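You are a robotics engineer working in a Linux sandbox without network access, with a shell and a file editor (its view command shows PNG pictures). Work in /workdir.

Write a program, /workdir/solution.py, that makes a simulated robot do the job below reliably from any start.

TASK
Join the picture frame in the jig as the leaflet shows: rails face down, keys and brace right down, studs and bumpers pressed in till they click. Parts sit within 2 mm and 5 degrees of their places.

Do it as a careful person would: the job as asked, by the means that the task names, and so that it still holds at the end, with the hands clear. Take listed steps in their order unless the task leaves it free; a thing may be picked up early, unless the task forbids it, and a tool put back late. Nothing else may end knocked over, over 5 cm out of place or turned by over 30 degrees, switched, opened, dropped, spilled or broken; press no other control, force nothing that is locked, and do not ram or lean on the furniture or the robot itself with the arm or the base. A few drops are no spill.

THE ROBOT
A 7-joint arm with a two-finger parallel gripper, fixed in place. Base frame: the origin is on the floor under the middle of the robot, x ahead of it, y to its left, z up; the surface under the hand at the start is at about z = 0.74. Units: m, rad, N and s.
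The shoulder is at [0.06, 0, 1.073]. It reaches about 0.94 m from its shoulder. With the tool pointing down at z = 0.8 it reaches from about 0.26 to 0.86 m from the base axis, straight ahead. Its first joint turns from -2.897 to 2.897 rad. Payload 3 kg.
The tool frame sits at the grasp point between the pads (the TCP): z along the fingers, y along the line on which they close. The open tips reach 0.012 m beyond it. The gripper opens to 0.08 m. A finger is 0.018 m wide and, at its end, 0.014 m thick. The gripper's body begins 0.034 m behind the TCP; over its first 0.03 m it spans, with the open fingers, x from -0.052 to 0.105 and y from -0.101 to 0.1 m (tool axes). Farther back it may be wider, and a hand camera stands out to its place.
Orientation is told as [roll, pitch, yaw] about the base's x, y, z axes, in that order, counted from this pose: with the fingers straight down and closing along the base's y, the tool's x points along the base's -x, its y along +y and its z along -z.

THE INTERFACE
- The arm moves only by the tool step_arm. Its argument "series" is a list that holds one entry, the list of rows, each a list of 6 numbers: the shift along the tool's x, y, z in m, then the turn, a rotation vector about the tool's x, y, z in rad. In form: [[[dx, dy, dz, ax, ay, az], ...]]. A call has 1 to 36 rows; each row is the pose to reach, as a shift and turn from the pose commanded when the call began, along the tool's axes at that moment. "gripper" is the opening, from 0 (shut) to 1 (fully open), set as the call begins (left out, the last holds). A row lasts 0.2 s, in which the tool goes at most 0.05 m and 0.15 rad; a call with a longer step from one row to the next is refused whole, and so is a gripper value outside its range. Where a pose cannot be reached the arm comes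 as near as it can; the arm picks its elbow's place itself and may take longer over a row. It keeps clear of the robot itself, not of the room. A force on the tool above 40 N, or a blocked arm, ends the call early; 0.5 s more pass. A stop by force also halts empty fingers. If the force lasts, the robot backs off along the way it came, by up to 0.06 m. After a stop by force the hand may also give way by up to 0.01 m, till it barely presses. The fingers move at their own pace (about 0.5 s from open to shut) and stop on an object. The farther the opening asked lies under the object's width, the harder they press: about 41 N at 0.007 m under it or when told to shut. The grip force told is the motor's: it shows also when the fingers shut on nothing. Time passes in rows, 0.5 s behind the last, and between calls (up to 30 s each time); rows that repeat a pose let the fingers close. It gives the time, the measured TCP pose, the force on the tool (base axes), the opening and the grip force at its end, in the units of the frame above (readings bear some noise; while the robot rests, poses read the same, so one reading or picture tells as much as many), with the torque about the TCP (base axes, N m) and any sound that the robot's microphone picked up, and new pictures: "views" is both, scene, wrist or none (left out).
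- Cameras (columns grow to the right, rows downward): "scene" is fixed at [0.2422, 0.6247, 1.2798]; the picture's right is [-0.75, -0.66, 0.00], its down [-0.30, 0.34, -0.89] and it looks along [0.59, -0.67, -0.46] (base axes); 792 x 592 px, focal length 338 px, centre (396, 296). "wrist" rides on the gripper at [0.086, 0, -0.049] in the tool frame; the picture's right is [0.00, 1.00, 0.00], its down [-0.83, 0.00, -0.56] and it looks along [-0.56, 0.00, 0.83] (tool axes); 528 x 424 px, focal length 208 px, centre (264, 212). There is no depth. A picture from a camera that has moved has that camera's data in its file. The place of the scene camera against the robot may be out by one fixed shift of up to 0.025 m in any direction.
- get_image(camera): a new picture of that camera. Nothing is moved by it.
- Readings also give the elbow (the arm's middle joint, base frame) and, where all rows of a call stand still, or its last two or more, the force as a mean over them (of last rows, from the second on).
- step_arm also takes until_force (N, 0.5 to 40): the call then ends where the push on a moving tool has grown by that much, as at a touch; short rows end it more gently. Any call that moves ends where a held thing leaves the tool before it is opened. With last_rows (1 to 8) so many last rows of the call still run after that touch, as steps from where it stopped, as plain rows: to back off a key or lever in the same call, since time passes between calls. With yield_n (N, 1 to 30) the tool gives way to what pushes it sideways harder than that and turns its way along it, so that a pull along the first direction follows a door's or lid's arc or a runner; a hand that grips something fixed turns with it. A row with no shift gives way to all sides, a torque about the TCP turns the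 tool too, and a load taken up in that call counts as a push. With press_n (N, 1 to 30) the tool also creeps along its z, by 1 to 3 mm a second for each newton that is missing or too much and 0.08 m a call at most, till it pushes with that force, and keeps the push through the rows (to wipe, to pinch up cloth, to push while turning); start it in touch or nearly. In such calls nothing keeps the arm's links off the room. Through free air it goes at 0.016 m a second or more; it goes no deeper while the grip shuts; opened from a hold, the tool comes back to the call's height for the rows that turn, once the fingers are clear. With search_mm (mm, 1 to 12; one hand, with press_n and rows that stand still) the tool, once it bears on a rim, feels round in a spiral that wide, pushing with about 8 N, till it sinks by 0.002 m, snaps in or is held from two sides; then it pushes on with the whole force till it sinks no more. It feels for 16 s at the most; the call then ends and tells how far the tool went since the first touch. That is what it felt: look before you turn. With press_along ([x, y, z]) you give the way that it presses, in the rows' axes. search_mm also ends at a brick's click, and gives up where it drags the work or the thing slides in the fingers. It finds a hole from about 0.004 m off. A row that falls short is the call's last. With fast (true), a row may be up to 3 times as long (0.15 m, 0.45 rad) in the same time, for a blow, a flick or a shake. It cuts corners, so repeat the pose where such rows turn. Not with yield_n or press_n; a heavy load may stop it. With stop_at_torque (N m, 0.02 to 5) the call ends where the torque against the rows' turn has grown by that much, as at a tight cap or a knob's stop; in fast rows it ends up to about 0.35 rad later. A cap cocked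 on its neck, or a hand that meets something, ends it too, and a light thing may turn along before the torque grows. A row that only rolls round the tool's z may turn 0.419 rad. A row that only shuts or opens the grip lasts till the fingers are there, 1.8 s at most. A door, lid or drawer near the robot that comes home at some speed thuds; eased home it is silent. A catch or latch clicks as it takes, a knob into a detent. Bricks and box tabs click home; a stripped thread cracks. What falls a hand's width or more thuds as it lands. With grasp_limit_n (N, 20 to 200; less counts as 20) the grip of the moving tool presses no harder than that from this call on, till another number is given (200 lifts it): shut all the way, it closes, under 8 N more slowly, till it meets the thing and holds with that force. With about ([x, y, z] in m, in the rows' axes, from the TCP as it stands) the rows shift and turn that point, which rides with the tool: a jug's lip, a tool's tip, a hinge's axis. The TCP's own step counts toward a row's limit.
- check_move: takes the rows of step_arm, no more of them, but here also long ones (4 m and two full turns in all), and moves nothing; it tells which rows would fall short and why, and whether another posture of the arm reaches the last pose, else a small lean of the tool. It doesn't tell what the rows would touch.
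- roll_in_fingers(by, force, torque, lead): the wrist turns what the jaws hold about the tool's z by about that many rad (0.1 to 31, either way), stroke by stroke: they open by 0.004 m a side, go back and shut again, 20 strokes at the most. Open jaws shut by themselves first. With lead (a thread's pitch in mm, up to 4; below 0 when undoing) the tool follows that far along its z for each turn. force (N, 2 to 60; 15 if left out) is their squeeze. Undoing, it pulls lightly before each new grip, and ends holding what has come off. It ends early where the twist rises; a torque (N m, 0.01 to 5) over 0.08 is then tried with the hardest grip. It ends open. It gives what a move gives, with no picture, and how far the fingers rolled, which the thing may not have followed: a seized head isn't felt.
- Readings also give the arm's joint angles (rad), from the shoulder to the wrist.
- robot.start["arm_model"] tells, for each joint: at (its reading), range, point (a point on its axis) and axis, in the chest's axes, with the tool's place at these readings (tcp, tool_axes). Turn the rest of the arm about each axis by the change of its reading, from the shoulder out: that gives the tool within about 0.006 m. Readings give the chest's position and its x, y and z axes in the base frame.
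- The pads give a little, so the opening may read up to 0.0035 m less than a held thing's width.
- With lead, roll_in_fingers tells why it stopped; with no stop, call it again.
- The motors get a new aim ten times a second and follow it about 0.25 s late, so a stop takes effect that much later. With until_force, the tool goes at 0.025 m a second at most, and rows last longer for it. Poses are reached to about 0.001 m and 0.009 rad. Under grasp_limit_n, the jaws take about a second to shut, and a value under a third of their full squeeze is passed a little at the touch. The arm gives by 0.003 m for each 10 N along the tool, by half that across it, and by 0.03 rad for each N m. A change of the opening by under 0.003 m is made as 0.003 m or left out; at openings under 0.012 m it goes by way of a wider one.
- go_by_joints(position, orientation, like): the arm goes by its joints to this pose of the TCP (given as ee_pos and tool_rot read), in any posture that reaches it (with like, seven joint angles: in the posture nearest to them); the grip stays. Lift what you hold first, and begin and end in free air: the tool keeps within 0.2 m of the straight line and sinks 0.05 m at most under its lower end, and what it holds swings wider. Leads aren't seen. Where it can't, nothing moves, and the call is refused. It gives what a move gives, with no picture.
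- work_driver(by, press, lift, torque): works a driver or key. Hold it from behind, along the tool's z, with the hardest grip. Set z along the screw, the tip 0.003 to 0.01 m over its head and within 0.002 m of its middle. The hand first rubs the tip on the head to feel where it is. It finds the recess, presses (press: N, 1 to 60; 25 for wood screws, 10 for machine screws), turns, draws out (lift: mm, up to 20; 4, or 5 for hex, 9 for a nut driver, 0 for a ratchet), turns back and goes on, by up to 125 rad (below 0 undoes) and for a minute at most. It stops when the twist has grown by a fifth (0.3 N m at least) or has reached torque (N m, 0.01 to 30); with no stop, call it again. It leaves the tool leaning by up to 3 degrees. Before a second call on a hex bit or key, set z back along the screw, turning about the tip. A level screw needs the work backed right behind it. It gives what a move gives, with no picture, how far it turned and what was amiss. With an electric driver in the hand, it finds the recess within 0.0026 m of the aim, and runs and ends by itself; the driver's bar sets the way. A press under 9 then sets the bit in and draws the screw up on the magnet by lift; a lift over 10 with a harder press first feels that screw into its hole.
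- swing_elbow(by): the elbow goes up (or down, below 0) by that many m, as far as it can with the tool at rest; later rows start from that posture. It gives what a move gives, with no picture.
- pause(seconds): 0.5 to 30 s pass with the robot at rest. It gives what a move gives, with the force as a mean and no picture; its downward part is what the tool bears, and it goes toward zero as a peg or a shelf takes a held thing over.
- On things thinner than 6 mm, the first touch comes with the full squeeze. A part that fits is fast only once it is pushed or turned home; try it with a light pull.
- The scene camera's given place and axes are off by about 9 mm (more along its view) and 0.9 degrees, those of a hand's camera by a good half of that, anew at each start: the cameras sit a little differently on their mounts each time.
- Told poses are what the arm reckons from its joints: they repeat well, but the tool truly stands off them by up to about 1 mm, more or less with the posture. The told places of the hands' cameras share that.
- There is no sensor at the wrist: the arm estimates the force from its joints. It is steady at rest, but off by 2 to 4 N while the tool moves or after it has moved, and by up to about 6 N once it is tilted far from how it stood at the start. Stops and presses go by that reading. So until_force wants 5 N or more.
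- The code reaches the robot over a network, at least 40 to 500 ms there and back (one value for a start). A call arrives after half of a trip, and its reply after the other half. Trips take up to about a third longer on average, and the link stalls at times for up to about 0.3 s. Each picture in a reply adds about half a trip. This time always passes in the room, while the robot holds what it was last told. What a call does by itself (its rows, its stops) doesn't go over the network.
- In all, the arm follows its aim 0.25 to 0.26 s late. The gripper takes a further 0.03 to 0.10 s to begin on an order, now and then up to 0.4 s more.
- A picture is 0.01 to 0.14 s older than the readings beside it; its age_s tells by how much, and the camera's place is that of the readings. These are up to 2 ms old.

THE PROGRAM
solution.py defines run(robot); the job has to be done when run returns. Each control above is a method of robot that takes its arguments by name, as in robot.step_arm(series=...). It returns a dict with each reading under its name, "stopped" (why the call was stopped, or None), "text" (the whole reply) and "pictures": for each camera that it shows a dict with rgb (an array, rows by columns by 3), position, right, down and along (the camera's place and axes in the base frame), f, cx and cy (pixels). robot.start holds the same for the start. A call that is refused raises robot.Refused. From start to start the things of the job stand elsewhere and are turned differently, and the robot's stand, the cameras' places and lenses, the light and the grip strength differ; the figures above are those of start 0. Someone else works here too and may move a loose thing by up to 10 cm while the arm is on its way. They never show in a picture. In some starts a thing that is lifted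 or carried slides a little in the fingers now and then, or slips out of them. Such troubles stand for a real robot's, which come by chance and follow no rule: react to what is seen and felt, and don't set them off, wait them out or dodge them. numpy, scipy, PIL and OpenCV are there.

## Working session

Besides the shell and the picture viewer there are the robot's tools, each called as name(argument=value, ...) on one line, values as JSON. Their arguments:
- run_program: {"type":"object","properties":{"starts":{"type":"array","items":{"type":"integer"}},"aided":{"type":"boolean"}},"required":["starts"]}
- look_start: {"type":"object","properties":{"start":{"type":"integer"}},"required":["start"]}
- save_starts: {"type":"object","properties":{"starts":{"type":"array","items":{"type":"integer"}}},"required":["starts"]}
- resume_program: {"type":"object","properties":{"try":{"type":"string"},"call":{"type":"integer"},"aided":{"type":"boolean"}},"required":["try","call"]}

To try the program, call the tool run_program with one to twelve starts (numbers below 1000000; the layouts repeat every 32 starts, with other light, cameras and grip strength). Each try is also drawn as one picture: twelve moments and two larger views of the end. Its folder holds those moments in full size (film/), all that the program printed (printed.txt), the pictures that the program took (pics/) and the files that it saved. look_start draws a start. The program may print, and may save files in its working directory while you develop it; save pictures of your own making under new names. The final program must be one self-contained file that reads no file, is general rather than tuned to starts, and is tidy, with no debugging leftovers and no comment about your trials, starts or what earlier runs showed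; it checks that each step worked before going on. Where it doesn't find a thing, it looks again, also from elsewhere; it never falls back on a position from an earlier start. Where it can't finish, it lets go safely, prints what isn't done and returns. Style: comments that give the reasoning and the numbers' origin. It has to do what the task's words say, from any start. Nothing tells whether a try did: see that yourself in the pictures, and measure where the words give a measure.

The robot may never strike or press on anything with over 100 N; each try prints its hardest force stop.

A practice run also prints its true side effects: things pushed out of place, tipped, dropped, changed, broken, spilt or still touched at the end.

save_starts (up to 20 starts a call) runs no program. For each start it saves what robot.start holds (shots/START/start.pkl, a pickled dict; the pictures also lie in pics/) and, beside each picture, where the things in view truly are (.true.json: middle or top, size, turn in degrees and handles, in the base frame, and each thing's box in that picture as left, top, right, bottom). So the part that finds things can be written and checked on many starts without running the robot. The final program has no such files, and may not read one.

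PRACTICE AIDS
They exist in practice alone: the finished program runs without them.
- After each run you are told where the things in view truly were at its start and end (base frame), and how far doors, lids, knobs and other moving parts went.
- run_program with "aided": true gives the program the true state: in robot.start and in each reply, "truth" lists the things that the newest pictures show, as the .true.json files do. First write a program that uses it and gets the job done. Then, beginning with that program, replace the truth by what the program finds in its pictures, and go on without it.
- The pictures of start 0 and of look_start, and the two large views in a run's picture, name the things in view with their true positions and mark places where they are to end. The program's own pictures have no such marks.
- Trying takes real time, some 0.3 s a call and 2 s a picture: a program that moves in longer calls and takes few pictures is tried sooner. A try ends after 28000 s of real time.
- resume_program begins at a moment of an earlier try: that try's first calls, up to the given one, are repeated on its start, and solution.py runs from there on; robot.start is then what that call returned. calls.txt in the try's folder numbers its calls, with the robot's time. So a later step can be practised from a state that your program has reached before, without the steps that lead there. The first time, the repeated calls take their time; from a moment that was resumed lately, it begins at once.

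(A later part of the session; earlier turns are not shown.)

```bash
cd /workdir && cat src/a_*.py src/b_*.py src/c_*.py
```

```text
"""Joins the picture frame in the jig, in the leaflet's order: long rails, short rails,
keys, brace, studs, bumpers.

Lengths are in mm.  Once the jig is found, all poses are 4x4 matrices in the jig's frame:
origin under its middle on the green board, x along its long side, y away from the robot.
"""
import itertools

import cv2
import numpy as np
from scipy import ndimage, optimize
from scipy.spatial.transform import Rotation

PI = np.pi
UP = np.array([0.0, 0.0, 1.0])


# ---------------------------------------------------------------- poses

def pose(x=0.0, y=0.0, z=0.0, turn=(0.0, 0.0, 0.0)):
    T = np.eye(4)
    T[:3, :3] = cv2.Rodrigues(np.array(turn, float))[0]
    T[:3, 3] = x, y, z
    return T


def flat(x, y, z, yaw):
    return pose(x, y, z, (0, 0, yaw))


def pitched(angle):
    return pose(turn=(0, angle, 0))


def rolled(angle):
    return pose(turn=(angle, 0, 0))


def twist(T):
    """Shift and rotation vector of a pose."""
    return np.r_[T[:3, 3], Rotation.from_matrix(T[:3, :3]).as_rotvec()]


def untwist(t):
    return pose(*t[:3], t[3:6])


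inv = np.linalg.inv


def apply(T, points):
    return np.asarray(points, float) @ T[:3, :3].T + T[:3, 3]


def raised(T, dz):
    return pose(z=dz) @ T


def heading(T):
    return np.arctan2(T[1, 0], T[0, 0])


def apart(A, B):
    """Horizontal distance between two poses."""
    return np.hypot(*(A[:2, 3] - B[:2, 3]))


def wrap(angle, low=-PI):
    return (angle - low) % (2 * PI) + low


def ramp(value, zero, one):
    return np.clip((value - zero) / (one - zero), 0, 1)


# ---------------------------------------------------------------- the parts

class Shape:
    """A union of prisms (anticlockwise outline, lower z, upper z) with points along its edges."""

    def __init__(self, prisms, holes=(), spacing=1.5):
        self.prisms = [(np.array(o, float), z0, z1) for o, z0, z1 in prisms]
        self.holes = list(holes)
        self.corners = [np.vstack([np.c_[o, np.full(len(o), z)] for z in (z0, z1)])
                        for o, z0, z1 in self.prisms]
        self.vertices = np.vstack(self.corners)
        self.low, self.high = self.vertices.min(0), self.vertices.max(0)
        self.middle = np.array([0, 0, (self.low[2] + self.high[2]) / 2])
        self.long = self.high[0] > 50
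        self.round = len(self.prisms[0][0]) == len(circle(1))
        rows = []
        for k, (outline, z0, z1) in enumerate(self.prisms):
            rows += self._edge_rows(outline, z0, z1, spacing, k == 0)
        for x, y in self.holes:
            rows += [r for r in self._edge_rows(circle(HOLE_R, 16)[::-1] + (x, y), -9, 0, 9, True)
                     if r[-1]]
        # Each point has its tangent, the normals of the two faces that meet there, and the
        # way across the second face.  `rim` marks the outline of the top face.
        self.points, self.tangents, self.normal, self.other, self.across, self.rim = (
            np.array(column) for column in zip(*rows))

    @staticmethod
    def _edge_rows(outline, z0, z1, spacing, is_top):
        ring = np.c_[outline, np.zeros(len(outline))]
        sides = np.roll(ring, -1, 0) - ring
        lengths = np.linalg.norm(sides, axis=1)
        normals = np.cross(sides / lengths[:, None], UP)
        rows = []
        for i, (start, side, length) in enumerate(zip(ring, sides, lengths)):
            # Long straight sides get fewer points, so that the short ones count in a fit.
            count = int(np.clip(length / spacing - 1, 1, 6 + length / 6))
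            for s in np.arange(1, count + 1) / (count + 1):
                for z, sign in ((z1, 1), (z0, -1)):
                    rows.append((start + s * side + z * UP, side / length, sign * UP, normals[i],
                                 -sign * (z1 - z0) * UP, is_top and sign > 0))
            count = int(np.clip((z1 - z0) / spacing - 1, 1, 5))
            for s in np.arange(1, count + 1) / (count + 1):
                rows.append((start + (z0 + s * (z1 - z0)) * UP, UP, normals[i - 1], normals[i],
                             0 * UP, False))
        return rows

    def paint(self, mask, k, uv):
        """Fills the region that prism k covers, given its corners' places in the mask."""
        uv, n = np.rint(np.clip(uv, -1e4, 1e4) * 16).astype(np.int32), len(self.prisms[k][0])
        if self.round:
            faces = [cv2.convexHull(uv)]
        else:
            faces = [uv[:n], uv[n:]] + [uv[[i, (i + 1) % n, (i + 1) % n + n, i + n]] for i in range(n)]
        for face in faces:
            cv2.fillPoly(mask, [face], 255, shift=4)
        return mask

    def contains(self, points):
        found = np.zeros(points.shape[:-1], bool)
        for outline, z0, z1 in self.prisms:
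            level = (points[..., 2] > z0) & (points[..., 2] < z1)
            x, y = points[level][:, :1], points[level][:, 1:2]
            (ax, ay), (bx, by) = outline.T, np.roll(outline, 1, 0).T
            crossed = ((ay > y) != (by > y)) & (x < ax + (y - ay) * (bx - ax) / (by - ay + 1e-12))
            found[level] |= crossed.sum(1) % 2 == 1
        return found


def circle(radius, count=20):
    angles = np.arange(count) * 2 * PI / count
    return radius * np.c_[np.cos(angles), np.sin(angles)]


def oblong(length, width, x=0.0, y=0.0):
    return np.array([(1, -1), (1, 1), (-1, 1), (-1, -1)]) * (length / 2, width / 2) + (x, y)


def rail_shape(half, brace_pocket, holes):
    """Back up, y toward the middle of the frame: a back of 27 x 14 on a face of 32 x 7."""
    along, inward = np.array([-1, 1]) / 2 ** 0.5, np.array([-1, -1]) / 2 ** 0.5
    neck = np.array([half - 16, 2.5])
    right = [(half, -13.5), neck - 3.3 * along, neck - 5.83 * along + 10.3 * inward,
             neck + 5.83 * along + 10.3 * inward, neck + 3.3 * along, (half - 27, 13.5)]
    if brace_pocket:
        right += [(6.35, 13.5), (9.35, 0.7)]
    right = np.array(right)
    face = [(half, -13.5), (half - 32, 18.5), (32 - half, 18.5), (-half, -13.5)]
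    return Shape([(np.vstack([right, right[::-1] * (-1, 1)]), -14, 0), (face, -21, -14)], holes)


def corner_outline(sx, sy):
    outline = np.array([(127.4, 97.4), (75.4, 97.4), (75.4, 87.4), (117.4, 87.4), (117.4, 45.4),
                        (127.4, 45.4)]) * (sx, sy)
    return outline[::sx * sy]


# Sizes as measured in calibrated hand-camera pictures.  A part's origin is the middle of the
# face that ends up on top.
HOLE_R = 3.1
BRACE_END = np.array([(57.6, -11), (57.6, -6.05), (70.5, -9.05), (70.5, 9.05), (57.6, 6.05),
                      (57.6, 11)])
SHAPES = {
    "bottom rail": rail_shape(115, True, [(-62, 0), (62, 0)]),
    "plain rail": rail_shape(115, True, []),
    "short rail": rail_shape(85, False, [(0, 0)]),
    "key": Shape([([(10, -5.5), (10, 5.5), (0, 3), (-10, 5.5), (-10, -5.5), (0, -3)], -14, 0)]),
    "brace": Shape([(np.vstack([BRACE_END, -BRACE_END]), -14, 0)]),
    "stud": Shape([(circle(7.8), -7.8, 0), (circle(4.4), -13.3, -7.8), (circle(7.8), -16, -13.3),
                   (circle(2.8, 12), -24.6, -16)]),
    "bumper": Shape([(circle(9), -11.6, 0), (circle(2.8, 12), -20.6, -11.6)]),
}
PARTS = tuple(SHAPES)
LONG_RAILS = ("plain rail", "bottom rail")
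MATERIAL = {"key": "yellow", "stud": "yellow", "bumper": "white"}

# Heights over the green board.
TABLE_Z, PLATE_Z, CORNER_Z, FRAME_Z, HOLDER_Z = -9.0, 12.0, 21.0, 33.0, 14.0
BOARD = Shape([(oblong(880, 330, 0, 20), TABLE_Z, 0)], spacing=20)
CORNER_SIGNS = [(-1, -1), (1, -1), (1, 1), (-1, 1)]
CORNERS = [Shape([(corner_outline(*signs), PLATE_Z, CORNER_Z)], spacing=3) for signs in CORNER_SIGNS]
SHAPES["jig"] = Shape([corner.prisms[0] for corner in CORNERS] + [(oblong(270, 210), 0, PLATE_Z)], spacing=3)
# The two holders for studs and bumpers, and the block for the keys.
BLOCKS = Shape([(oblong(90, 36, 235, -90), 0, HOLDER_Z), (oblong(90, 36, -240, -90), 0, HOLDER_Z),
                (oblong(60, 200, 385, -20), 0, 12)], spacing=99)
HOLDER_HOLES = [(210, -90), (260, -90), (-215, -90), (-265, -90)]
# The leaflet is a wedge behind the jig: y of its foot, half its width, its slope, its height.
LEAFLET_Y, LEAFLET_X, LEAFLET_SLOPE, LEAFLET_Z = 192.0, 210.0, 1.4, 256.0
LEAFLET = np.array([(side * LEAFLET_X, y, z) for side in (-1, 1) for y, z in
                    ((LEAFLET_Y, TABLE_Z), (390, TABLE_Z), (380, LEAFLET_Z))])


def hand_boxes(opening):
    """Lower and upper corners of boxes round the fingers, in the tool's frame."""
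    boxes = []
    for side in (-1, 1):
        for x, inner, outer, z0, z1 in ((9, 0, 14.5, -6, 12.3), (10, 4, 21, -16, -6),
                                        (10.5, 4, 27, -40, -16)):
            y0, y1 = sorted((side * (opening / 2 + inner), side * (opening / 2 + outer)))
            boxes.append(((-x, y0, z0), (x, y1, z1)))
    return np.array(boxes + [((-24, -101, -100), (24, 101, -34))], float)


def box_corners(low, high):
    return np.array(list(itertools.product(*zip(low, high))), float)


def box_points(low, high, spacing):
    """Points over the faces of a box."""
    grid = np.array(list(itertools.product(*(np.linspace(a, b, int(abs(b - a) / spacing) + 2)
                                             for a, b in zip(low, high)))))
    return grid[np.any((grid == low) | (grid == high), 1)]


FINGER = np.vstack([box_points(low, high, spacing)
                    for (low, high), spacing in zip(hand_boxes(0)[3:6], (2.5, 5, 6))])
# The gripper's body, the housing behind it, the camera and the wrist.  The sizes are those
# given, with the corners that come down first on a tilted hand.
HAND_BODY = np.vstack([box_points(*box) for box in (
    ((-24, -101, -44), (24, 101, -34), 8), ((-52, -101, -60), (-24, 101, -45), 9),
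    ((60, -16, -60), (97, 16, -49), 8), ((97, -16, -75), (106, 16, -60), 8),
    ((-55, -101, -100), (35, 101, -75), 25), ((-75, -75, -260), (75, 75, -120), 40))])


# ---------------------------------------------------------------- pictures

def camera_pose(picture):
    """The told pose of a picture's camera in the base frame."""
    u, _, v = np.linalg.svd(np.array([picture["right"], picture["down"], picture["along"]]).T)
    T = pose(*1e3 * np.array(picture["position"]))
    T[:3, :3] = u @ v
    return T


class View:
    """A picture with the pose of its camera and, for the hand's camera, of the tool."""

    def __init__(self, picture, camera, tool=None, opening=80.0, grey=None):
        self.rgb = np.asarray(picture["rgb"], np.float32)
        self.f = picture["f"]
        self.centre = np.array([picture["cx"], picture["cy"]]) - 0.5
        self.size = np.array(self.rgb.shape[1::-1])
        self.camera, self.tool, self.opening = camera, tool, opening
        self.grey = np.ones(3) if grey is None else grey
        self.load = None
        self._maps = {}

    @property
    def eye(self):
        return self.camera[:3, 3]

    def project(self, points):
        q = (points - self.eye) @ self.camera[:3, :3]
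        return self.centre + self.f * q[..., :2] / np.maximum(q[..., 2:], 1.0)

    def on_plane(self, pixel, z):
        ray = self.camera[:3, :3] @ np.r_[(pixel - self.centre) / self.f, 1]
        return self.eye + ray * (z - self.eye[2]) / min(ray[2], -1e-3)

    def sees(self, points, border=4):
        """Which points lie in the picture and are not behind the hand."""
        uv = self.project(points)
        seen = np.all((uv > border) & (uv < self.size - 1 - border), -1)
        seen &= (points - self.eye) @ self.camera[:3, 2] > 15
        if self.tool is not None:
            start = apply(inv(self.tool), self.eye)
            ray = apply(inv(self.tool), points) - start + 1e-9
            for low, high in hand_boxes(self.opening):
                a, b = (low - 1 - start) / ray, (high + 1 - start) / ray
                enter, leave = np.minimum(a, b).max(-1), np.maximum(a, b).min(-1)
                seen &= (enter > leave) | (enter > 1) | (leave < 0)
        return seen

    def silhouette(self, shape, T):
        """Mask of the picture region that a part covers."""
        mask = np.zeros(self.rgb.shape[:2], np.uint8)
        for k, corners in enumerate(shape.corners):
            corners = apply(T, corners)
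            if np.any((corners - self.eye) @ self.camera[:3, 2] > 15):
                shape.paint(mask, k, self.project(corners))
        return mask

    def clear(self):
        """Mask of the pixels that neither the hand nor what it holds covers."""
        if "clear" not in self._maps:
            mask = np.ones(self.rgb.shape[:2], np.uint8)
            if self.tool is not None:
                for low, high in hand_boxes(self.opening):
                    uv = self.project(apply(self.tool, box_corners(low - 1.5, high + 1.5)))
                    cv2.fillConvexPoly(mask, cv2.convexHull(np.int32(np.clip(uv, -1e4, 1e4))), 0)
            if self.load:
                mask[cv2.dilate(self.silhouette(*self.load), np.ones((9, 9))) > 0] = 0
            self._maps["clear"] = mask.astype(np.float32)
        return self._maps["clear"]

    def tints(self):
        """Log ratios red/green and blue/green, which shade hardly alters, and brightness."""
        if "tints" not in self._maps:
            r, g, b = cv2.split(np.log(cv2.GaussianBlur(self.rgb, (0, 0), 0.6)
                                       / np.float32(self.grey) + 6))
            self._maps["tints"] = r - g, b - g, g
        return self._maps["tints"]

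    def colour(self, name):
        """How surely each pixel shows this material, from 0 to 1."""
        if name not in self._maps:
            red, blue, light = self.tints()
            if name == "red":
                # Glare turns it pink; wood is as red as that, but lacks blue.
                sure = ramp(red + 0.7 * blue, 0.2, 0.42) * ramp(red, 0.15, 0.3)
            elif name == "green":
                sure = ramp(red, -0.06, -0.15)
            elif name == "wood":
                sure = ramp(red - blue, 0.25, 0.42) * ramp(red, 0.65, 0.5) * ramp(blue, -0.9, -0.7)
            elif name == "yellow":
                # Brass also has pale glints and mirrors the green board; wood is redder than both.
                sure = np.maximum(ramp(blue, -0.55, -0.75) * ramp(red, 0.8, 0.6),
                                  ramp(-blue - red, 0.25, 0.4) * ramp(red, -0.2, -0.1) * ramp(blue, -0.3, -0.4))
            else:
                sure = ramp(red, -0.1, -0.03) * ramp(red - blue, 0.4, 0.28)
            self._maps[name] = np.float32(sure)
        return self._maps[name]

    def bright_spots(self):
        """White things on the grey table differ from it only in being lighter than around."""
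        light = self.tints()[2]
        width = 2 * int(16 * self.f / self.eye[2]) + 1
        above = cv2.morphologyEx(light, cv2.MORPH_TOPHAT, np.ones((width, width), np.uint8))
        return np.float32(ramp(above, 0.04, 0.2)) * self.colour("white")

    def edge_distances(self):
        """For each of eight edge directions, every pixel's distance to the nearest such edge."""
        if "edges" not in self._maps:
            image = np.log(cv2.GaussianBlur(self.rgb, (0, 0), 0.9) + 25)
< truncated lines 349-402 >
...)
        line = uv[:, None] + steps[:, None] * normal[:, None]
        profile = sum(cv2.remap(self.rgb, np.float32(line + k * along[:, None]), None,
                                cv2.INTER_CUBIC, borderMode=cv2.BORDER_REPLICATE)
                      for k in (-1, 0, 1)) / 3
        slope = 4 * np.linalg.norm(ndimage.gaussian_filter1d(profile, 2.0, axis=1, order=1), axis=2)
        peak = (slope >= np.roll(slope, 1, 1)) & (slope >= np.roll(slope, -1, 1))
        peak &= np.abs(steps) <= reach
        best = np.argmax(peak * slope * np.exp(-0.5 * (steps / reach) ** 2), 1).clip(1, len(steps) - 2)
        row = np.arange(len(best))
        a, b, c = slope[row, best - 1], slope[row, best], slope[row, best + 1]
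        offset = steps[best] + 0.125 * (a - c) / np.minimum(a - 2 * b + c, -1e-6)
        contrast = b / (profile[row, best].max(1) + 30)
        weight = peak[row, best] * ramp(contrast, 0.025, 0.08)
        return uv + offset[:, None] * normal, normal, weight


def settle(misfit, weight, start, spread, scale, rounds=4):
    """Gauss-Newton on misfit(x), in pixels, heedless of points far more than `scale` off.

    `spread` tells how far each unknown may be expected to lie from zero.
    """
    x = start.copy()
    for _ in range(rounds):
        r = misfit(x)
        steps = np.minimum(spread, 1.0) * 1e-3
        J = np.array([(misfit(x + step) - r) / step.sum() for step in np.diag(steps)]).T
        # Neighbouring points share their errors, so each counts as good to one pixel only.
        w = weight / (1 + (r / scale) ** 2)
        H = J.T @ (J * w[:, None]) + np.diag(spread ** -2.0)
        x -= np.linalg.solve(H, J.T @ (w * r) + x / spread ** 2)
    return x


def fit_edges(shape, T, views, spread, reaches=(3, 2, 1.5), rim_only=True, held=False,
              pivot=None, select=None):
    """Moves a part's pose till its edges lie on those in the views.

    `spread` is the doubt about the pose along and about the axes of `pivot`, or else the part's
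    own.  Returns the pose, the share of its visible edge points that were found, and their number.
    """
    pivot = T if pivot is None else pivot
    x, spread, rest = np.zeros(6), np.array(spread, float), inv(pivot) @ T
    for reach in reaches:
        seen = []
        for view in views:
            index = view.visible_edges(shape, T, rim_only, held)
            if select is not None:
                index = index[select[index]]
            if len(index):
                seen.append((view, shape.points[index], *view.find_edges(
                    apply(T, shape.points[index]), shape.tangents[index] @ T[:3, :3].T, reach)))
        if not seen:
            return T, 0.0, 0

        def misfit(x):
            moved = pivot @ untwist(x) @ rest
            return np.concatenate([((view.project(apply(moved, points)) - uv) * normal).sum(1)
                                   for view, points, uv, normal, _ in seen])

        weight = np.concatenate([s[-1] for s in seen])
        x = settle(misfit, weight, x, spread, reach / 3)
        T = pivot @ untwist(x) @ rest
    return T, np.mean((np.abs(misfit(x)) < 1) & (weight > 0.2)), len(weight)


def likeness(name, T, views, shifts=((0, 0, 0),), blur=1.3, held=False):
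    """How well the views show a part at a pose, for each of some shifts of it: 1 at best.

    Its edges have to lie within about `blur` pixels of edges in the pictures, with its
    material inside its outline and not outside.
    """
    shape, shifts = SHAPES[name], np.array(shifts, float)
    total, count = np.zeros(len(shifts)), 20.0 / max(len(shape.points), 200) ** 0.5
    for view in views:
        index = view.visible_edges(shape, T, False, held)
        if len(index) < 3:
            continue
        points = apply(T, shape.points[index])
        normal = view.edge_normals(points, shape.tangents[index] @ T[:3, :3].T)
        uv = view.project(points + shifts[:, None])

        def pixels(offset):
            return tuple(np.int32(np.clip(uv + offset + 0.5, 0, view.size - 1)).T[::-1])

        way = np.int32(np.rint(np.arctan2(normal[:, 1], normal[:, 0]) * 8 / PI)) % 8
        fit = np.exp(-0.5 * (view.edge_distances()[(way[:, None], *pixels(0))] / blur) ** 2)
        material, cover = view.colour(MATERIAL.get(name, "wood")), view.silhouette(shape, T)
        for offset in (2.5 * normal, -2.5 * normal):
            u, v = np.int32(np.clip(view.project(points) + offset + 0.5, 0, view.size - 1)).T
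            shown, inside = material[pixels(offset)], cover[v, u, None] > 0
            # Grey table or more wood may well lie beside a part, but hardly more yellow.
            fit -= np.where(inside, 0.4 * (1 - shown), 0.4 * shown * (MATERIAL.get(name) == "yellow"))
        total += fit.sum(0)
        count += len(index)
    return total / count


def match_outline(image, valid, outlines, cell, angles, rim):
    """Best fit of outlines, surrounded by `rim` mm of something else, for every place.

    Returns the score, 1 at most, and its angle, as maps like `image`.
    """
    radius = int((max(np.linalg.norm(o, axis=1).max() for o in outlines) + rim) / cell) + 2
    signed = np.float32((image - 0.5) * valid)
    best, best_angle = np.full(image.shape, -1, np.float32), np.zeros(image.shape)
    brush = cv2.getStructuringElement(cv2.MORPH_ELLIPSE, (2 * int(rim / cell) + 1,) * 2)
    for angle in angles:
        inside = np.zeros((2 * radius + 1,) * 2, np.uint8)
        turn = flat(0, 0, 0, angle)[:2, :2]
        cv2.fillPoly(inside, [np.int32((o @ turn.T / cell + radius) * 16) for o in outlines], 1,
                     shift=4)
        around = cv2.dilate(inside, brush) - inside
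        kernel = np.float32(inside / inside.sum() - around / around.sum())
        score = cv2.filter2D(signed, -1, kernel, borderType=cv2.BORDER_CONSTANT)
        best_angle[score > best] = angle
        best = np.maximum(best, score)
    return best, best_angle


# ---------------------------------------------------------------- the arm

FINGERS_DOWN = np.diag([-1.0, 1.0, -1.0, 1.0])
TIP = 12.0          # the fingertips lie this far beyond the TCP
# The last joint's range, less a margin, as the hand's heading off the arm's own direction.
YAW_RANGE = (-1.9, 3.5)
STRETCH = 713.0     # shoulder to wrist; the arm is straight at 719


class Mishap(Exception):
    """A step went wrong in a way that calls for a new look and another try."""


def hand(x, y, z, yaw, tilt=0.0):
    """Tool pose with the camera behind as seen along `yaw`; a positive tilt lifts the camera."""
    return flat(x, y, z, yaw) @ pitched(tilt) @ FINGERS_DOWN


def yaw_of(tool):
    return np.arctan2(-tool[0, 1], tool[1, 1])


class Arm:
    """The robot's controls in the working frame."""

    def __init__(self, robot):
        self.robot, self.reply = robot, robot.start
        self.base = np.eye(4)
        self.grey = None
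        self.model = {key: np.array(value) for key, value in robot.start["arm_model"].items()}
        self.chest = pose(*1e3 * np.array(robot.start["chest position"]))
        self.chest[:3, :3] = np.array(robot.start["chest axes"]).T
        # How the camera sits against its told pose, and the TCP against its told place.
        self.mount_error, self.offset = np.eye(4), np.zeros(3)
        self.told_mount = inv(self.tool) @ camera_pose(robot.start["pictures"]["wrist"])
        self.load = None        # the held part's shape and its pose in the tool's frame
        self.clicked = False

    @property
    def tool(self):
        T = pose(*1e3 * np.array(self.reply["ee_pos"]) + self.offset)
        T[:3, :3] = Rotation.from_euler("xyz", self.reply["tool_rot"]).as_matrix()
        return self.base @ T @ FINGERS_DOWN

    @property
    def shoulder(self):
        return apply(self.base @ self.chest, 1e3 * self.model["point"][0])

    @property
    def opening(self):
        return 1e3 * self.reply["grip_width"]

    @property
    def stopped(self):
        return self.reply["stopped"] or ""

    @property
    def mount(self):
        return self.told_mount @ self.mount_error

    def view(self):
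        """The hand camera's picture of the last reply, or a new one."""
        pictures = self.reply.get("pictures") or self.robot.get_image(camera="wrist")["pictures"]
        camera = self.base @ camera_pose(pictures["wrist"]) @ self.mount_error
        view = View(pictures["wrist"], camera, camera @ inv(self.mount), self.opening, self.grey)
        if self.load:
            view.load = self.load[0], view.tool @ self.load[1]
        return view

    def bearing(self, point):
        x, y = np.subtract(point[:2], self.shoulder[:2])
        return np.arctan2(y, x)

    def wrist_yaw(self, tool):
        """The hand's heading off the arm's direction, cut in the middle of what it can't reach."""
        return wrap(yaw_of(tool) - self.bearing(tool[:3, 3]), np.mean(YAW_RANGE) - PI)

    def stretch(self, tool):
        """Shoulder to wrist, which is 207 behind the TCP and 88 beside the tool's axis."""
        way = self.shoulder - apply(tool, (0, 0, -207))
        along = way @ tool[:3, 2]
        return np.hypot(along, np.sqrt(way @ way - along ** 2) - 88)

    def joints_for(self, tool):
        """Joint angles that reach a pose with the elbow straight up, or None."""
        goal, model = inv(self.base @ self.chest) @ tool, self.model
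        rest = pose(*1e3 * model["tcp"])
        rest[:3, :3] = model["tool_axes"].T
        x, y = goal[:2, 3] - 1e3 * model["point"][0, :2]
        q = np.array([np.arctan2(y, x), 0.6, 0, 1.7, 0, 1.1, -self.wrist_yaw(tool)])
        for _ in range(25):
            T, lines = np.eye(4), []
            for angle, point, axis in zip(q - model["at"], 1e3 * model["point"], model["axis"]):
                lines.append((apply(T, point), T[:3, :3] @ axis))
                T = T @ pose(*point, angle * axis) @ pose(*-point)
            T = T @ rest
            error = np.r_[(goal - T)[:3, 3] / 300, twist(goal @ inv(T))[3:]]
            if np.linalg.norm(error) < 2e-3:
                low, high = model["range"].T
                return q if np.all((q > low + 0.12) & (q < high - 0.12)) else None
            points, axes = np.array(lines).transpose(1, 0, 2)
            J = np.c_[np.cross(axes, T[:3, 3] - points) / 300, axes].T
            J[:, 2] = 0
            step = J.T @ np.linalg.solve(J @ J.T + 1e-4 * np.eye(6), error)
            q += step * min(1, 0.4 / np.abs(step).max())
        return None

    def reaches(self, tool):
        """Within reach and, if tilted, clear of the straight wrist, where the arm follows badly."""
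        q = self.joints_for(tool) if self.stretch(tool) < STRETCH else None
        return q is not None and (q[5] > 0.25 or tool[2, 2] < -0.98)

    def elbow_astray(self):
        """Straight moves let the elbow wander off, till joints run out."""
        return abs(self.reply["joint angles"][2]) > 0.35

    def raise_elbow(self):
        tool, q = self.tool, self.joints_for(self.tool)
        if q is None or not self.elbow_astray():
            return
        tool = inv(self.base) @ tool @ FINGERS_DOWN
        try:
            self.reply = self.robot.go_by_joints(
                position=(tool[:3, 3] / 1e3).tolist(), like=q.tolist(),
                orientation=Rotation.from_matrix(tool[:3, :3]).as_euler("xyz").tolist())
            note("  elbow", q, self.reply["joint angles"], self.stopped)  #D
        except self.robot.Refused as refusal:
            note("  elbow refused", refusal)  #D
            pass

    def run(self, poses, opening=None, look=False, **options):
        """Goes through poses, one a row.  Rows count from the measured pose, which takes out
        the arm's standing error."""
        if opening is not None:
            options["gripper"] = float(np.clip(opening / 80, 0, 1))
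        start = inv(self.tool)
        rows = [(twist(start @ T) * (1e-3, 1e-3, 1e-3, 1, 1, 1)).tolist() for T in poses]
        try:
            self.reply = self.robot.step_arm(series=[rows], views="wrist" if look else "none", **options)
        except self.robot.Refused as refusal:
            raise Mishap(f"a move was refused: {refusal}") from refusal
        self.clicked |= any(word in str(self.reply.get("heard")) for word in ("snap", "click"))
        note("  run", len(rows), twist(poses[-1])[:3], "->", twist(self.tool)[:3], self.reply["contact_force"], round(self.opening, 1), {k: v for k, v in options.items() if k != "press_along"}, self.stopped[:50], [(k, v) for k, v in self.reply.items() if k not in STD and not k.startswith("stop")])  #D

    def line(self, start, goal, step, turn=0.13):
        """Poses from start to goal, turning the hand the way round that its joint allows."""
        way = goal[:3, 3] - start[:3, 3]
        yaw = (self.wrist_yaw(goal) - self.wrist_yaw(start)
               + wrap(self.bearing(goal[:3, 3]) - self.bearing(start[:3, 3])))
        lean = twist(inv(flat(0, 0, 0, yaw) @ start) @ goal)[3:]
        count = int(max(np.linalg.norm(way) / step, (abs(yaw) + np.linalg.norm(lean)) / turn)) + 1
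        poses = []
        for s in np.arange(1, count + 1) / count:
            T = flat(0, 0, 0, s * yaw) @ start @ pose(turn=s * lean)
            T[:3, 3] = start[:3, 3] + s * way
            poses.append(T)
        return poses

    def move(self, *goals, step=40.0, rest=0, look=False, **options):
        """Moves straight from goal to goal, `step` mm a row.  False if it was stopped."""
        poses = [self.tool]
        for goal in goals:
            poses += self.line(poses[-1], goal, step)
        # A picture may be 0.14 s older than the readings: the arm has to be at rest by then.
        poses = poses[1:] + poses[-1:] * max(rest, 2 * look)
        while poses:
            # Calls are cut so that no row turns by more than half a turn from their start.
            turned = np.cumsum([np.linalg.norm(twist(inv(a) @ b)[3:])
                                for a, b in zip([self.tool] + poses, poses[:36])])
            count = int(np.sum(turned < 3.0))
            self.run(poses[:count], look=look and count == len(poses), **options)
            poses = poses[count:]
            if self.stopped:
                return False
        return True

    def travel(self, goal, height, **options):
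        """Goes to a pose by way of a safe height of the TCP."""
        here = self.tool
        way = [raised(T, height - T[2, 3]) for T in (here, goal) if T[2, 3] < height - 1]
        return self.move(*way, goal, **options)

    def camera_at(self, x, y, z, yaw, tilt=0.0):
        """Tool pose that puts the camera at a point, or as near to it as the arm reaches."""
        tool = hand(0, 0, 0, yaw, tilt)
        tool[:3, 3] = (x, y, z) - (tool @ self.mount)[:3, 3]
        bearing = self.bearing(tool[:3, 3])
        for _ in range(100):
            if self.stretch(tool) > STRETCH - 12:
                tool = pose(-5 * np.cos(bearing), -5 * np.sin(bearing)) @ tool
        return tool
```

```bash
cd /workdir && sed -n 110,170p src/b_view.py; cat src/d_*.py
```

```text
        """For each of eight edge directions, every pixel's distance to the nearest such edge."""
        if "edges" not in self._maps:
            image = np.log(cv2.GaussianBlur(self.rgb, (0, 0), 0.9) + 25)
            dx, dy = (cv2.Sobel(image, -1, *way, scale=1000 / 8) for way in ((1, 0), (0, 1)))
            strongest = np.argmax(dx ** 2 + dy ** 2, 2)[..., None]
            dx, dy = (np.take_along_axis(d, strongest, 2)[..., 0] for d in (dx, dy))
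            edges = cv2.Canny(np.int16(dx), np.int16(dy), 13, 24, L2gradient=True) > 0
            angle = np.arctan2(dy, dx)
            self._maps["edges"] = np.array([cv2.distanceTransform(
                np.uint8(~edges | (np.abs(np.sin(angle - k * PI / 8)) > 0.42)), cv2.DIST_L2, 3)
                for k in range(8)])
        return self._maps["edges"]

    def from_above(self, image, area, z, cell):
        """An image laid out on the plane at height z over (x0, y0, x1, y1), with its valid part."""
        x, y = np.meshgrid(np.arange(area[0], area[2], cell), np.arange(area[1], area[3], cell))
        points = np.dstack([x, y, np.full(x.shape, z)])
        uv = np.float32(self.project(points))
        valid = cv2.remap(self.clear(), uv, None, cv2.INTER_NEAREST)
        valid *= (points - self.eye) @ self.camera[:3, 2] > 15
        return cv2.remap(image, uv, None, cv2.INTER_LINEAR) * valid, valid

    def edge_normals(self, points, tangents):
        along = self.project(points + 0.1 * tangents) - self.project(points)
        return along[:, ::-1] * (1, -1) / (np.linalg.norm(along, axis=1, keepdims=True) + 1e-12)

    def visible_edges(self, shape, T, rim_only, held=False):
        """Indices of the edge points of a part that show as single clean edges."""
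        local_eye = apply(inv(T), self.eye)
        ray = local_eye - shape.points
        ray /= np.linalg.norm(ray, axis=1, keepdims=True)
        first, second = (ray * shape.normal).sum(1) > 0, (ray * shape.other).sum(1) > 0
        # Where both faces show, the second must be wide enough to tell its two edges apart.
        span = np.abs((np.cross(shape.across, shape.tangents) * ray).sum(1))
        span *= self.f / np.linalg.norm(local_eye - shape.points, axis=1)
        good = (first != second) | (first & second & (span > 3.5))
        if rim_only:
            good &= shape.rim
        index = np.flatnonzero(good)
        index = index[self.sees(apply(T, shape.points[index]))]
        if self.load and not held:
            u, v = np.int32(np.rint(self.project(apply(T, shape.points[index])))).T
            index = index[self.clear()[v, u] > 0]
        if not rim_only:
            start = shape.points[index] + 0.2 * (shape.normal[index] + shape.other[index])
            march = start[:, None] + ray[index, None] * np.array([1, 2.5, 5, 8, 12, 17, 24])[:, None]
            index = index[~shape.contains(march).any(1)]
        return index

    def find_edges(self, points, tangents, reach):
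        """The strongest colour step within `reach` pixels across each projected edge point.

        Returns where it lies, the edge's normal in the picture, and a weight (0: no edge).
        """
        uv, normal = self.project(points), self.edge_normals(points, tangents)
        along = normal[:, ::-1] * (-1, 1)
        steps = np.arange(-reach - 1.5, reach + 1.51, 0.25)
        line = uv[:, None] + steps[:, None] * normal[:, None]
        profile = sum(cv2.remap(self.rgb, np.float32(line + k * along[:, None]), None,
                                cv2.INTER_CUBIC, borderMode=cv2.BORDER_REPLICATE)
                      for k in (-1, 0, 1)) / 3


# ---------------------------------------------------------------- finding the jig

class Stuck(Exception):
    """The job can't go on."""


def spot_jig(view, z):
    """The likeliest pose of the jig in a view from the base frame, and its score.

    The camera may sit a centimetre off along its view, which is like another height.
    """
    score, T = max((match_corners(view, (-500, -1000, 1100, 1000), z + dz)
                    for dz in (-14, -7, 0, 7, 14)), key=lambda match: match[0])
    # The jig looks the same from both sides; the leaflet's reader stands where the robot does.
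    away = T[:2, 1] @ T[:2, 3] > 0
    return score, flat(*T[:2, 3], z, heading(T) + (0 if away else PI))


def match_corners(view, area, z, cell=4.0):
    """Score and pose of the best match of the jig's red corners over a board at height z."""
    red, valid = view.from_above(view.colour("red"), area, z + CORNER_Z, cell)
    rows, columns = np.nonzero(red > 0.5)
    if len(rows) < 20:
        return 0.0, np.eye(4)
    r0, c0 = max(rows.min() - 60, 0), max(columns.min() - 60, 0)
    part = np.s_[r0:rows.max() + 60, c0:columns.max() + 60]
    score, angle = match_outline(red[part], valid[part], [c.prisms[0][0] for c in CORNERS],
                                 cell, np.radians(np.arange(-90, 90, 0.75 * cell)), 16)
    row, column = np.unravel_index(score.argmax(), score.shape)
    x, y = area[0] + cell * (column + c0), area[1] + cell * (row + r0)
    return score.max(), flat(x, y, z, angle[row, column])


def find_jig(arm):
    """Sets the working frame on the jig, to a few mm."""
    arm.base, arm.mount_error, arm.grey = np.eye(4), np.eye(4), None
    z = 740 - TABLE_Z
    scene = arm.robot.start["pictures"]["scene"]
    guesses = [spot_jig(view, z) for view in (arm.view(), View(scene, camera_pose(scene)))]
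    spots = [T[:2, 3] for score, T in sorted(guesses, key=lambda g: -g[0]) if score > 0.15]
    spots += [640 * np.array([np.cos(a), np.sin(a)]) for a in (0, 0.7, -0.7, 1.4, -1.4)]
    for _ in range(10):
        if not spots:
            break
        spot = spots.pop(0)
        bearing = arm.bearing(spot)
        x, y = spot - 110 * np.array([np.cos(bearing), np.sin(bearing)])
        arm.travel(arm.camera_at(x, y, z + 290, bearing), z + 200, look=True, opening=80)
        score, T = spot_jig(arm.view(), z)
        note("jig", [g[0] for g in guesses], score)  #D
        if score > 0.2 and np.hypot(*(T[:2, 3] - spot)) > 80:
            spots.insert(0, T[:2, 3])
        elif score > 0.4:
            arm.base = inv(T)
            return
    raise Stuck("the jig is not to be seen")


def calibrate(arm, least):
    """Finds the jig's exact pose and the camera's true seat from views of the red corners.
    Returns whether the share `least` of their edges then lies where it should.

    Turning the hand between views shows the camera's sideways error, tilting it the rest.
    """
    tools, views = [], []
    for x, y, z, yaw, tilt in ((0, -90, 235, 0, 0), (0, -20, 165, 0, 0.45), (-50, -60, 125, -0.8, 0),
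                               (-120, -60, 110, -1.3, 0), (-50, -110, 110, 0.4, -0.2),
                               (50, -110, 110, -0.4, 0), (120, -60, 110, 1.3, 0), (50, -20, 150, 1.3, 0.4)):
        arm.travel(arm.camera_at(x, y, z, PI / 2 + yaw, tilt), 75, look=True)
        tools.append(arm.tool)
        views.append(arm.view())
    align_readings(arm, tools, views)
    if solve_calibration(arm, views) < least:
        return False
    feel_height(arm)
    return True


def feel_height(arm):
    """Views hardly tell the jig's height from that of the camera on the hand, but a touch does."""
    tool = hand(0, 0, PLATE_Z + TIP, PI / 2)
    arm.travel(raised(tool, 10), 75, opening=0)
    arm.move(raised(tool, -6), step=1.5, until_force=6)
    # The fingertips give by 0.2 mm.
    error = arm.tool[2, 3] - tool[2, 3] + 0.2
    arm.move(raised(tool, 60))
    if abs(error) < 5:
        arm.mount_error = inv(arm.told_mount) @ pose(z=-error) @ arm.told_mount @ arm.mount_error
        arm.base = pose(z=-error) @ arm.base
    note("plate", error, "jig height", inv(arm.base)[2, 3])  #D


def align_readings(arm, tools, views):
    """The told TCP and the told camera disagree by about a millimetre.  That shift is fixed in
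    the room, so turning the hand tells it from the camera's place on the hand."""
    # The last three equations keep the shift small where the views leave it open.
    A = np.vstack([np.c_[T[:3, :3], np.eye(3)] for T in tools] + [0.15 * np.eye(6)[3:]])
    b = np.concatenate([view.eye - T[:3, 3] for T, view in zip(tools, views)] + [np.zeros(3)])
    x = np.linalg.lstsq(A, b, rcond=None)[0]
    arm.told_mount[:3, 3] = x[:3]
    arm.offset = arm.offset + x[3:] @ arm.base[:3, :3]
    note("aligned", x[:3], arm.offset)  #D


def solve_calibration(arm, views):
    told = [view.camera @ inv(arm.mount_error) for view in views]
    # Unknowns: the camera's shift and turn on its mount, the jig's shift and turn, and how far
    # blur makes red spread beyond an outline.
    spread = np.array([6, 6, 6, 0.015, 0.015, 0.015, 20, 20, 10, 0.003, 0.003, 0.1, 0.3])
    x = np.zeros(13)

    def set_cameras(x):
        for view, camera in zip(views, told):
            view.camera = inv(untwist(x[6:])) @ camera @ untwist(x)

    for count, reach in ((1, 8), (1, 4), (2, 8), (2, 4), (99, 16), (99, 10), (99, 5), (99, 3), (99, 2), (99, 1.5)):
        set_cameras(x)
        seen = []
        for view in views[:count]:
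            for corner in CORNERS:
                index = view.visible_edges(corner, np.eye(4), True)
                # The inner faces are bevelled, and while the fit is coarse only outlines
                # against the background can be told from their neighbours.
                outer = (np.abs(corner.points[index, :2]) > (120, 90)).any(1)
                end = (np.abs(corner.points[index, :2]) < (75.5, 45.5)).any(1)
                hidden = ((view.eye - corner.points[index]) * corner.other[index]).sum(1) < 0
                keep = (outer | end) & (hidden | (reach < 2.5))
                if keep.any():
                    points = corner.points[index[keep]]
                    uv, normal, weight = view.find_edges(points, corner.tangents[index[keep]], reach)
                    out = view.project(points + corner.other[index[keep]]) - view.project(points)
                    normal *= np.sign((out * normal).sum(1, keepdims=True))
                    if reach > 2.5:
                        red = [cv2.remap(view.colour("red"), np.float32(uv + k * normal)[None], None,
                                         cv2.INTER_LINEAR)[0] for k in (-2, 2)]
                        weight *= red[0] > red[1] + 0.3
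                    seen.append((view, points, uv, normal, hidden[keep], weight))
        if not seen:
            return 0.0

        def misfit(x):
            set_cameras(x)
            return np.concatenate([((view.project(points) - uv) * normal).sum(1) + x[12] * hidden
                                   for view, points, uv, normal, hidden, _ in seen])

        weight = np.concatenate([s[-1] for s in seen])
        x = settle(misfit, weight, x, spread, reach / 3)
    found = np.mean((np.abs(misfit(x)) < 1) & (weight > 0.2))
    arm.mount_error = untwist(x)
    arm.base = inv(untwist(x[6:])) @ arm.base
    plate = np.array([(px, py, PLATE_Z) for px in range(-60, 61, 10) for py in range(-40, 41, 10)])
    u, v = np.int32(views[0].project(plate)).T
    grey = np.median(views[0].rgb[v, u], 0)
    arm.grey = grey / grey[1]
    note("calib", x[:3], np.degrees(x[3:6]), "jig", twist(inv(arm.base))[:3], np.degrees(twist(inv(arm.base))[3:]), "bias", x[12], "found", found, len(weight), "rms", 1.48 * np.median(np.abs(misfit(x))), "grey", grey)  #D
    return found


def fit_jig(T, view, seated, reaches=(4, 2.5, 1.5)):
    """Corrects the jig's pose from the outlines of its corners, where no seated part hides them.

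    Returns the pose, and the share of the outline that was found, or None if too little shows.
    """
    jig = SHAPES["jig"]
    x, y, z = np.abs(jig.points).T
    ray = apply(inv(T), view.eye) - jig.points
    outline = ((ray * jig.normal).sum(1) > 0) != ((ray * jig.other).sum(1) > 0)
    outline &= ((x > 127) | (y > 97) | (x < 75.5) | (y < 45.5)) & (x < 128) & (y < 98) & (z >= PLATE_Z)
    # Far off, the edges lie too close together in the picture.
    outline &= np.hypot(*ray.T[:2]) < 1.6 * ray[:, 2]
    u, v = np.int32(np.clip(view.project(apply(T, jig.points)), 0, view.size - 1)).T
    for part in seated:
        outline &= cv2.dilate(view.silhouette(part.shape, part.pose), np.ones((5, 5)))[v, u] == 0
    T, found, count = fit_edges(jig, T, [view], (1, 1, 0.01, 1e-4, 1e-4, reaches[0] / 2000), reaches,
                                rim_only=False, select=outline)
    note("  jig", twist(T)[:2], 1e3 * twist(T)[5], found, count)  #D
    return T, found if count > 15 else None
```

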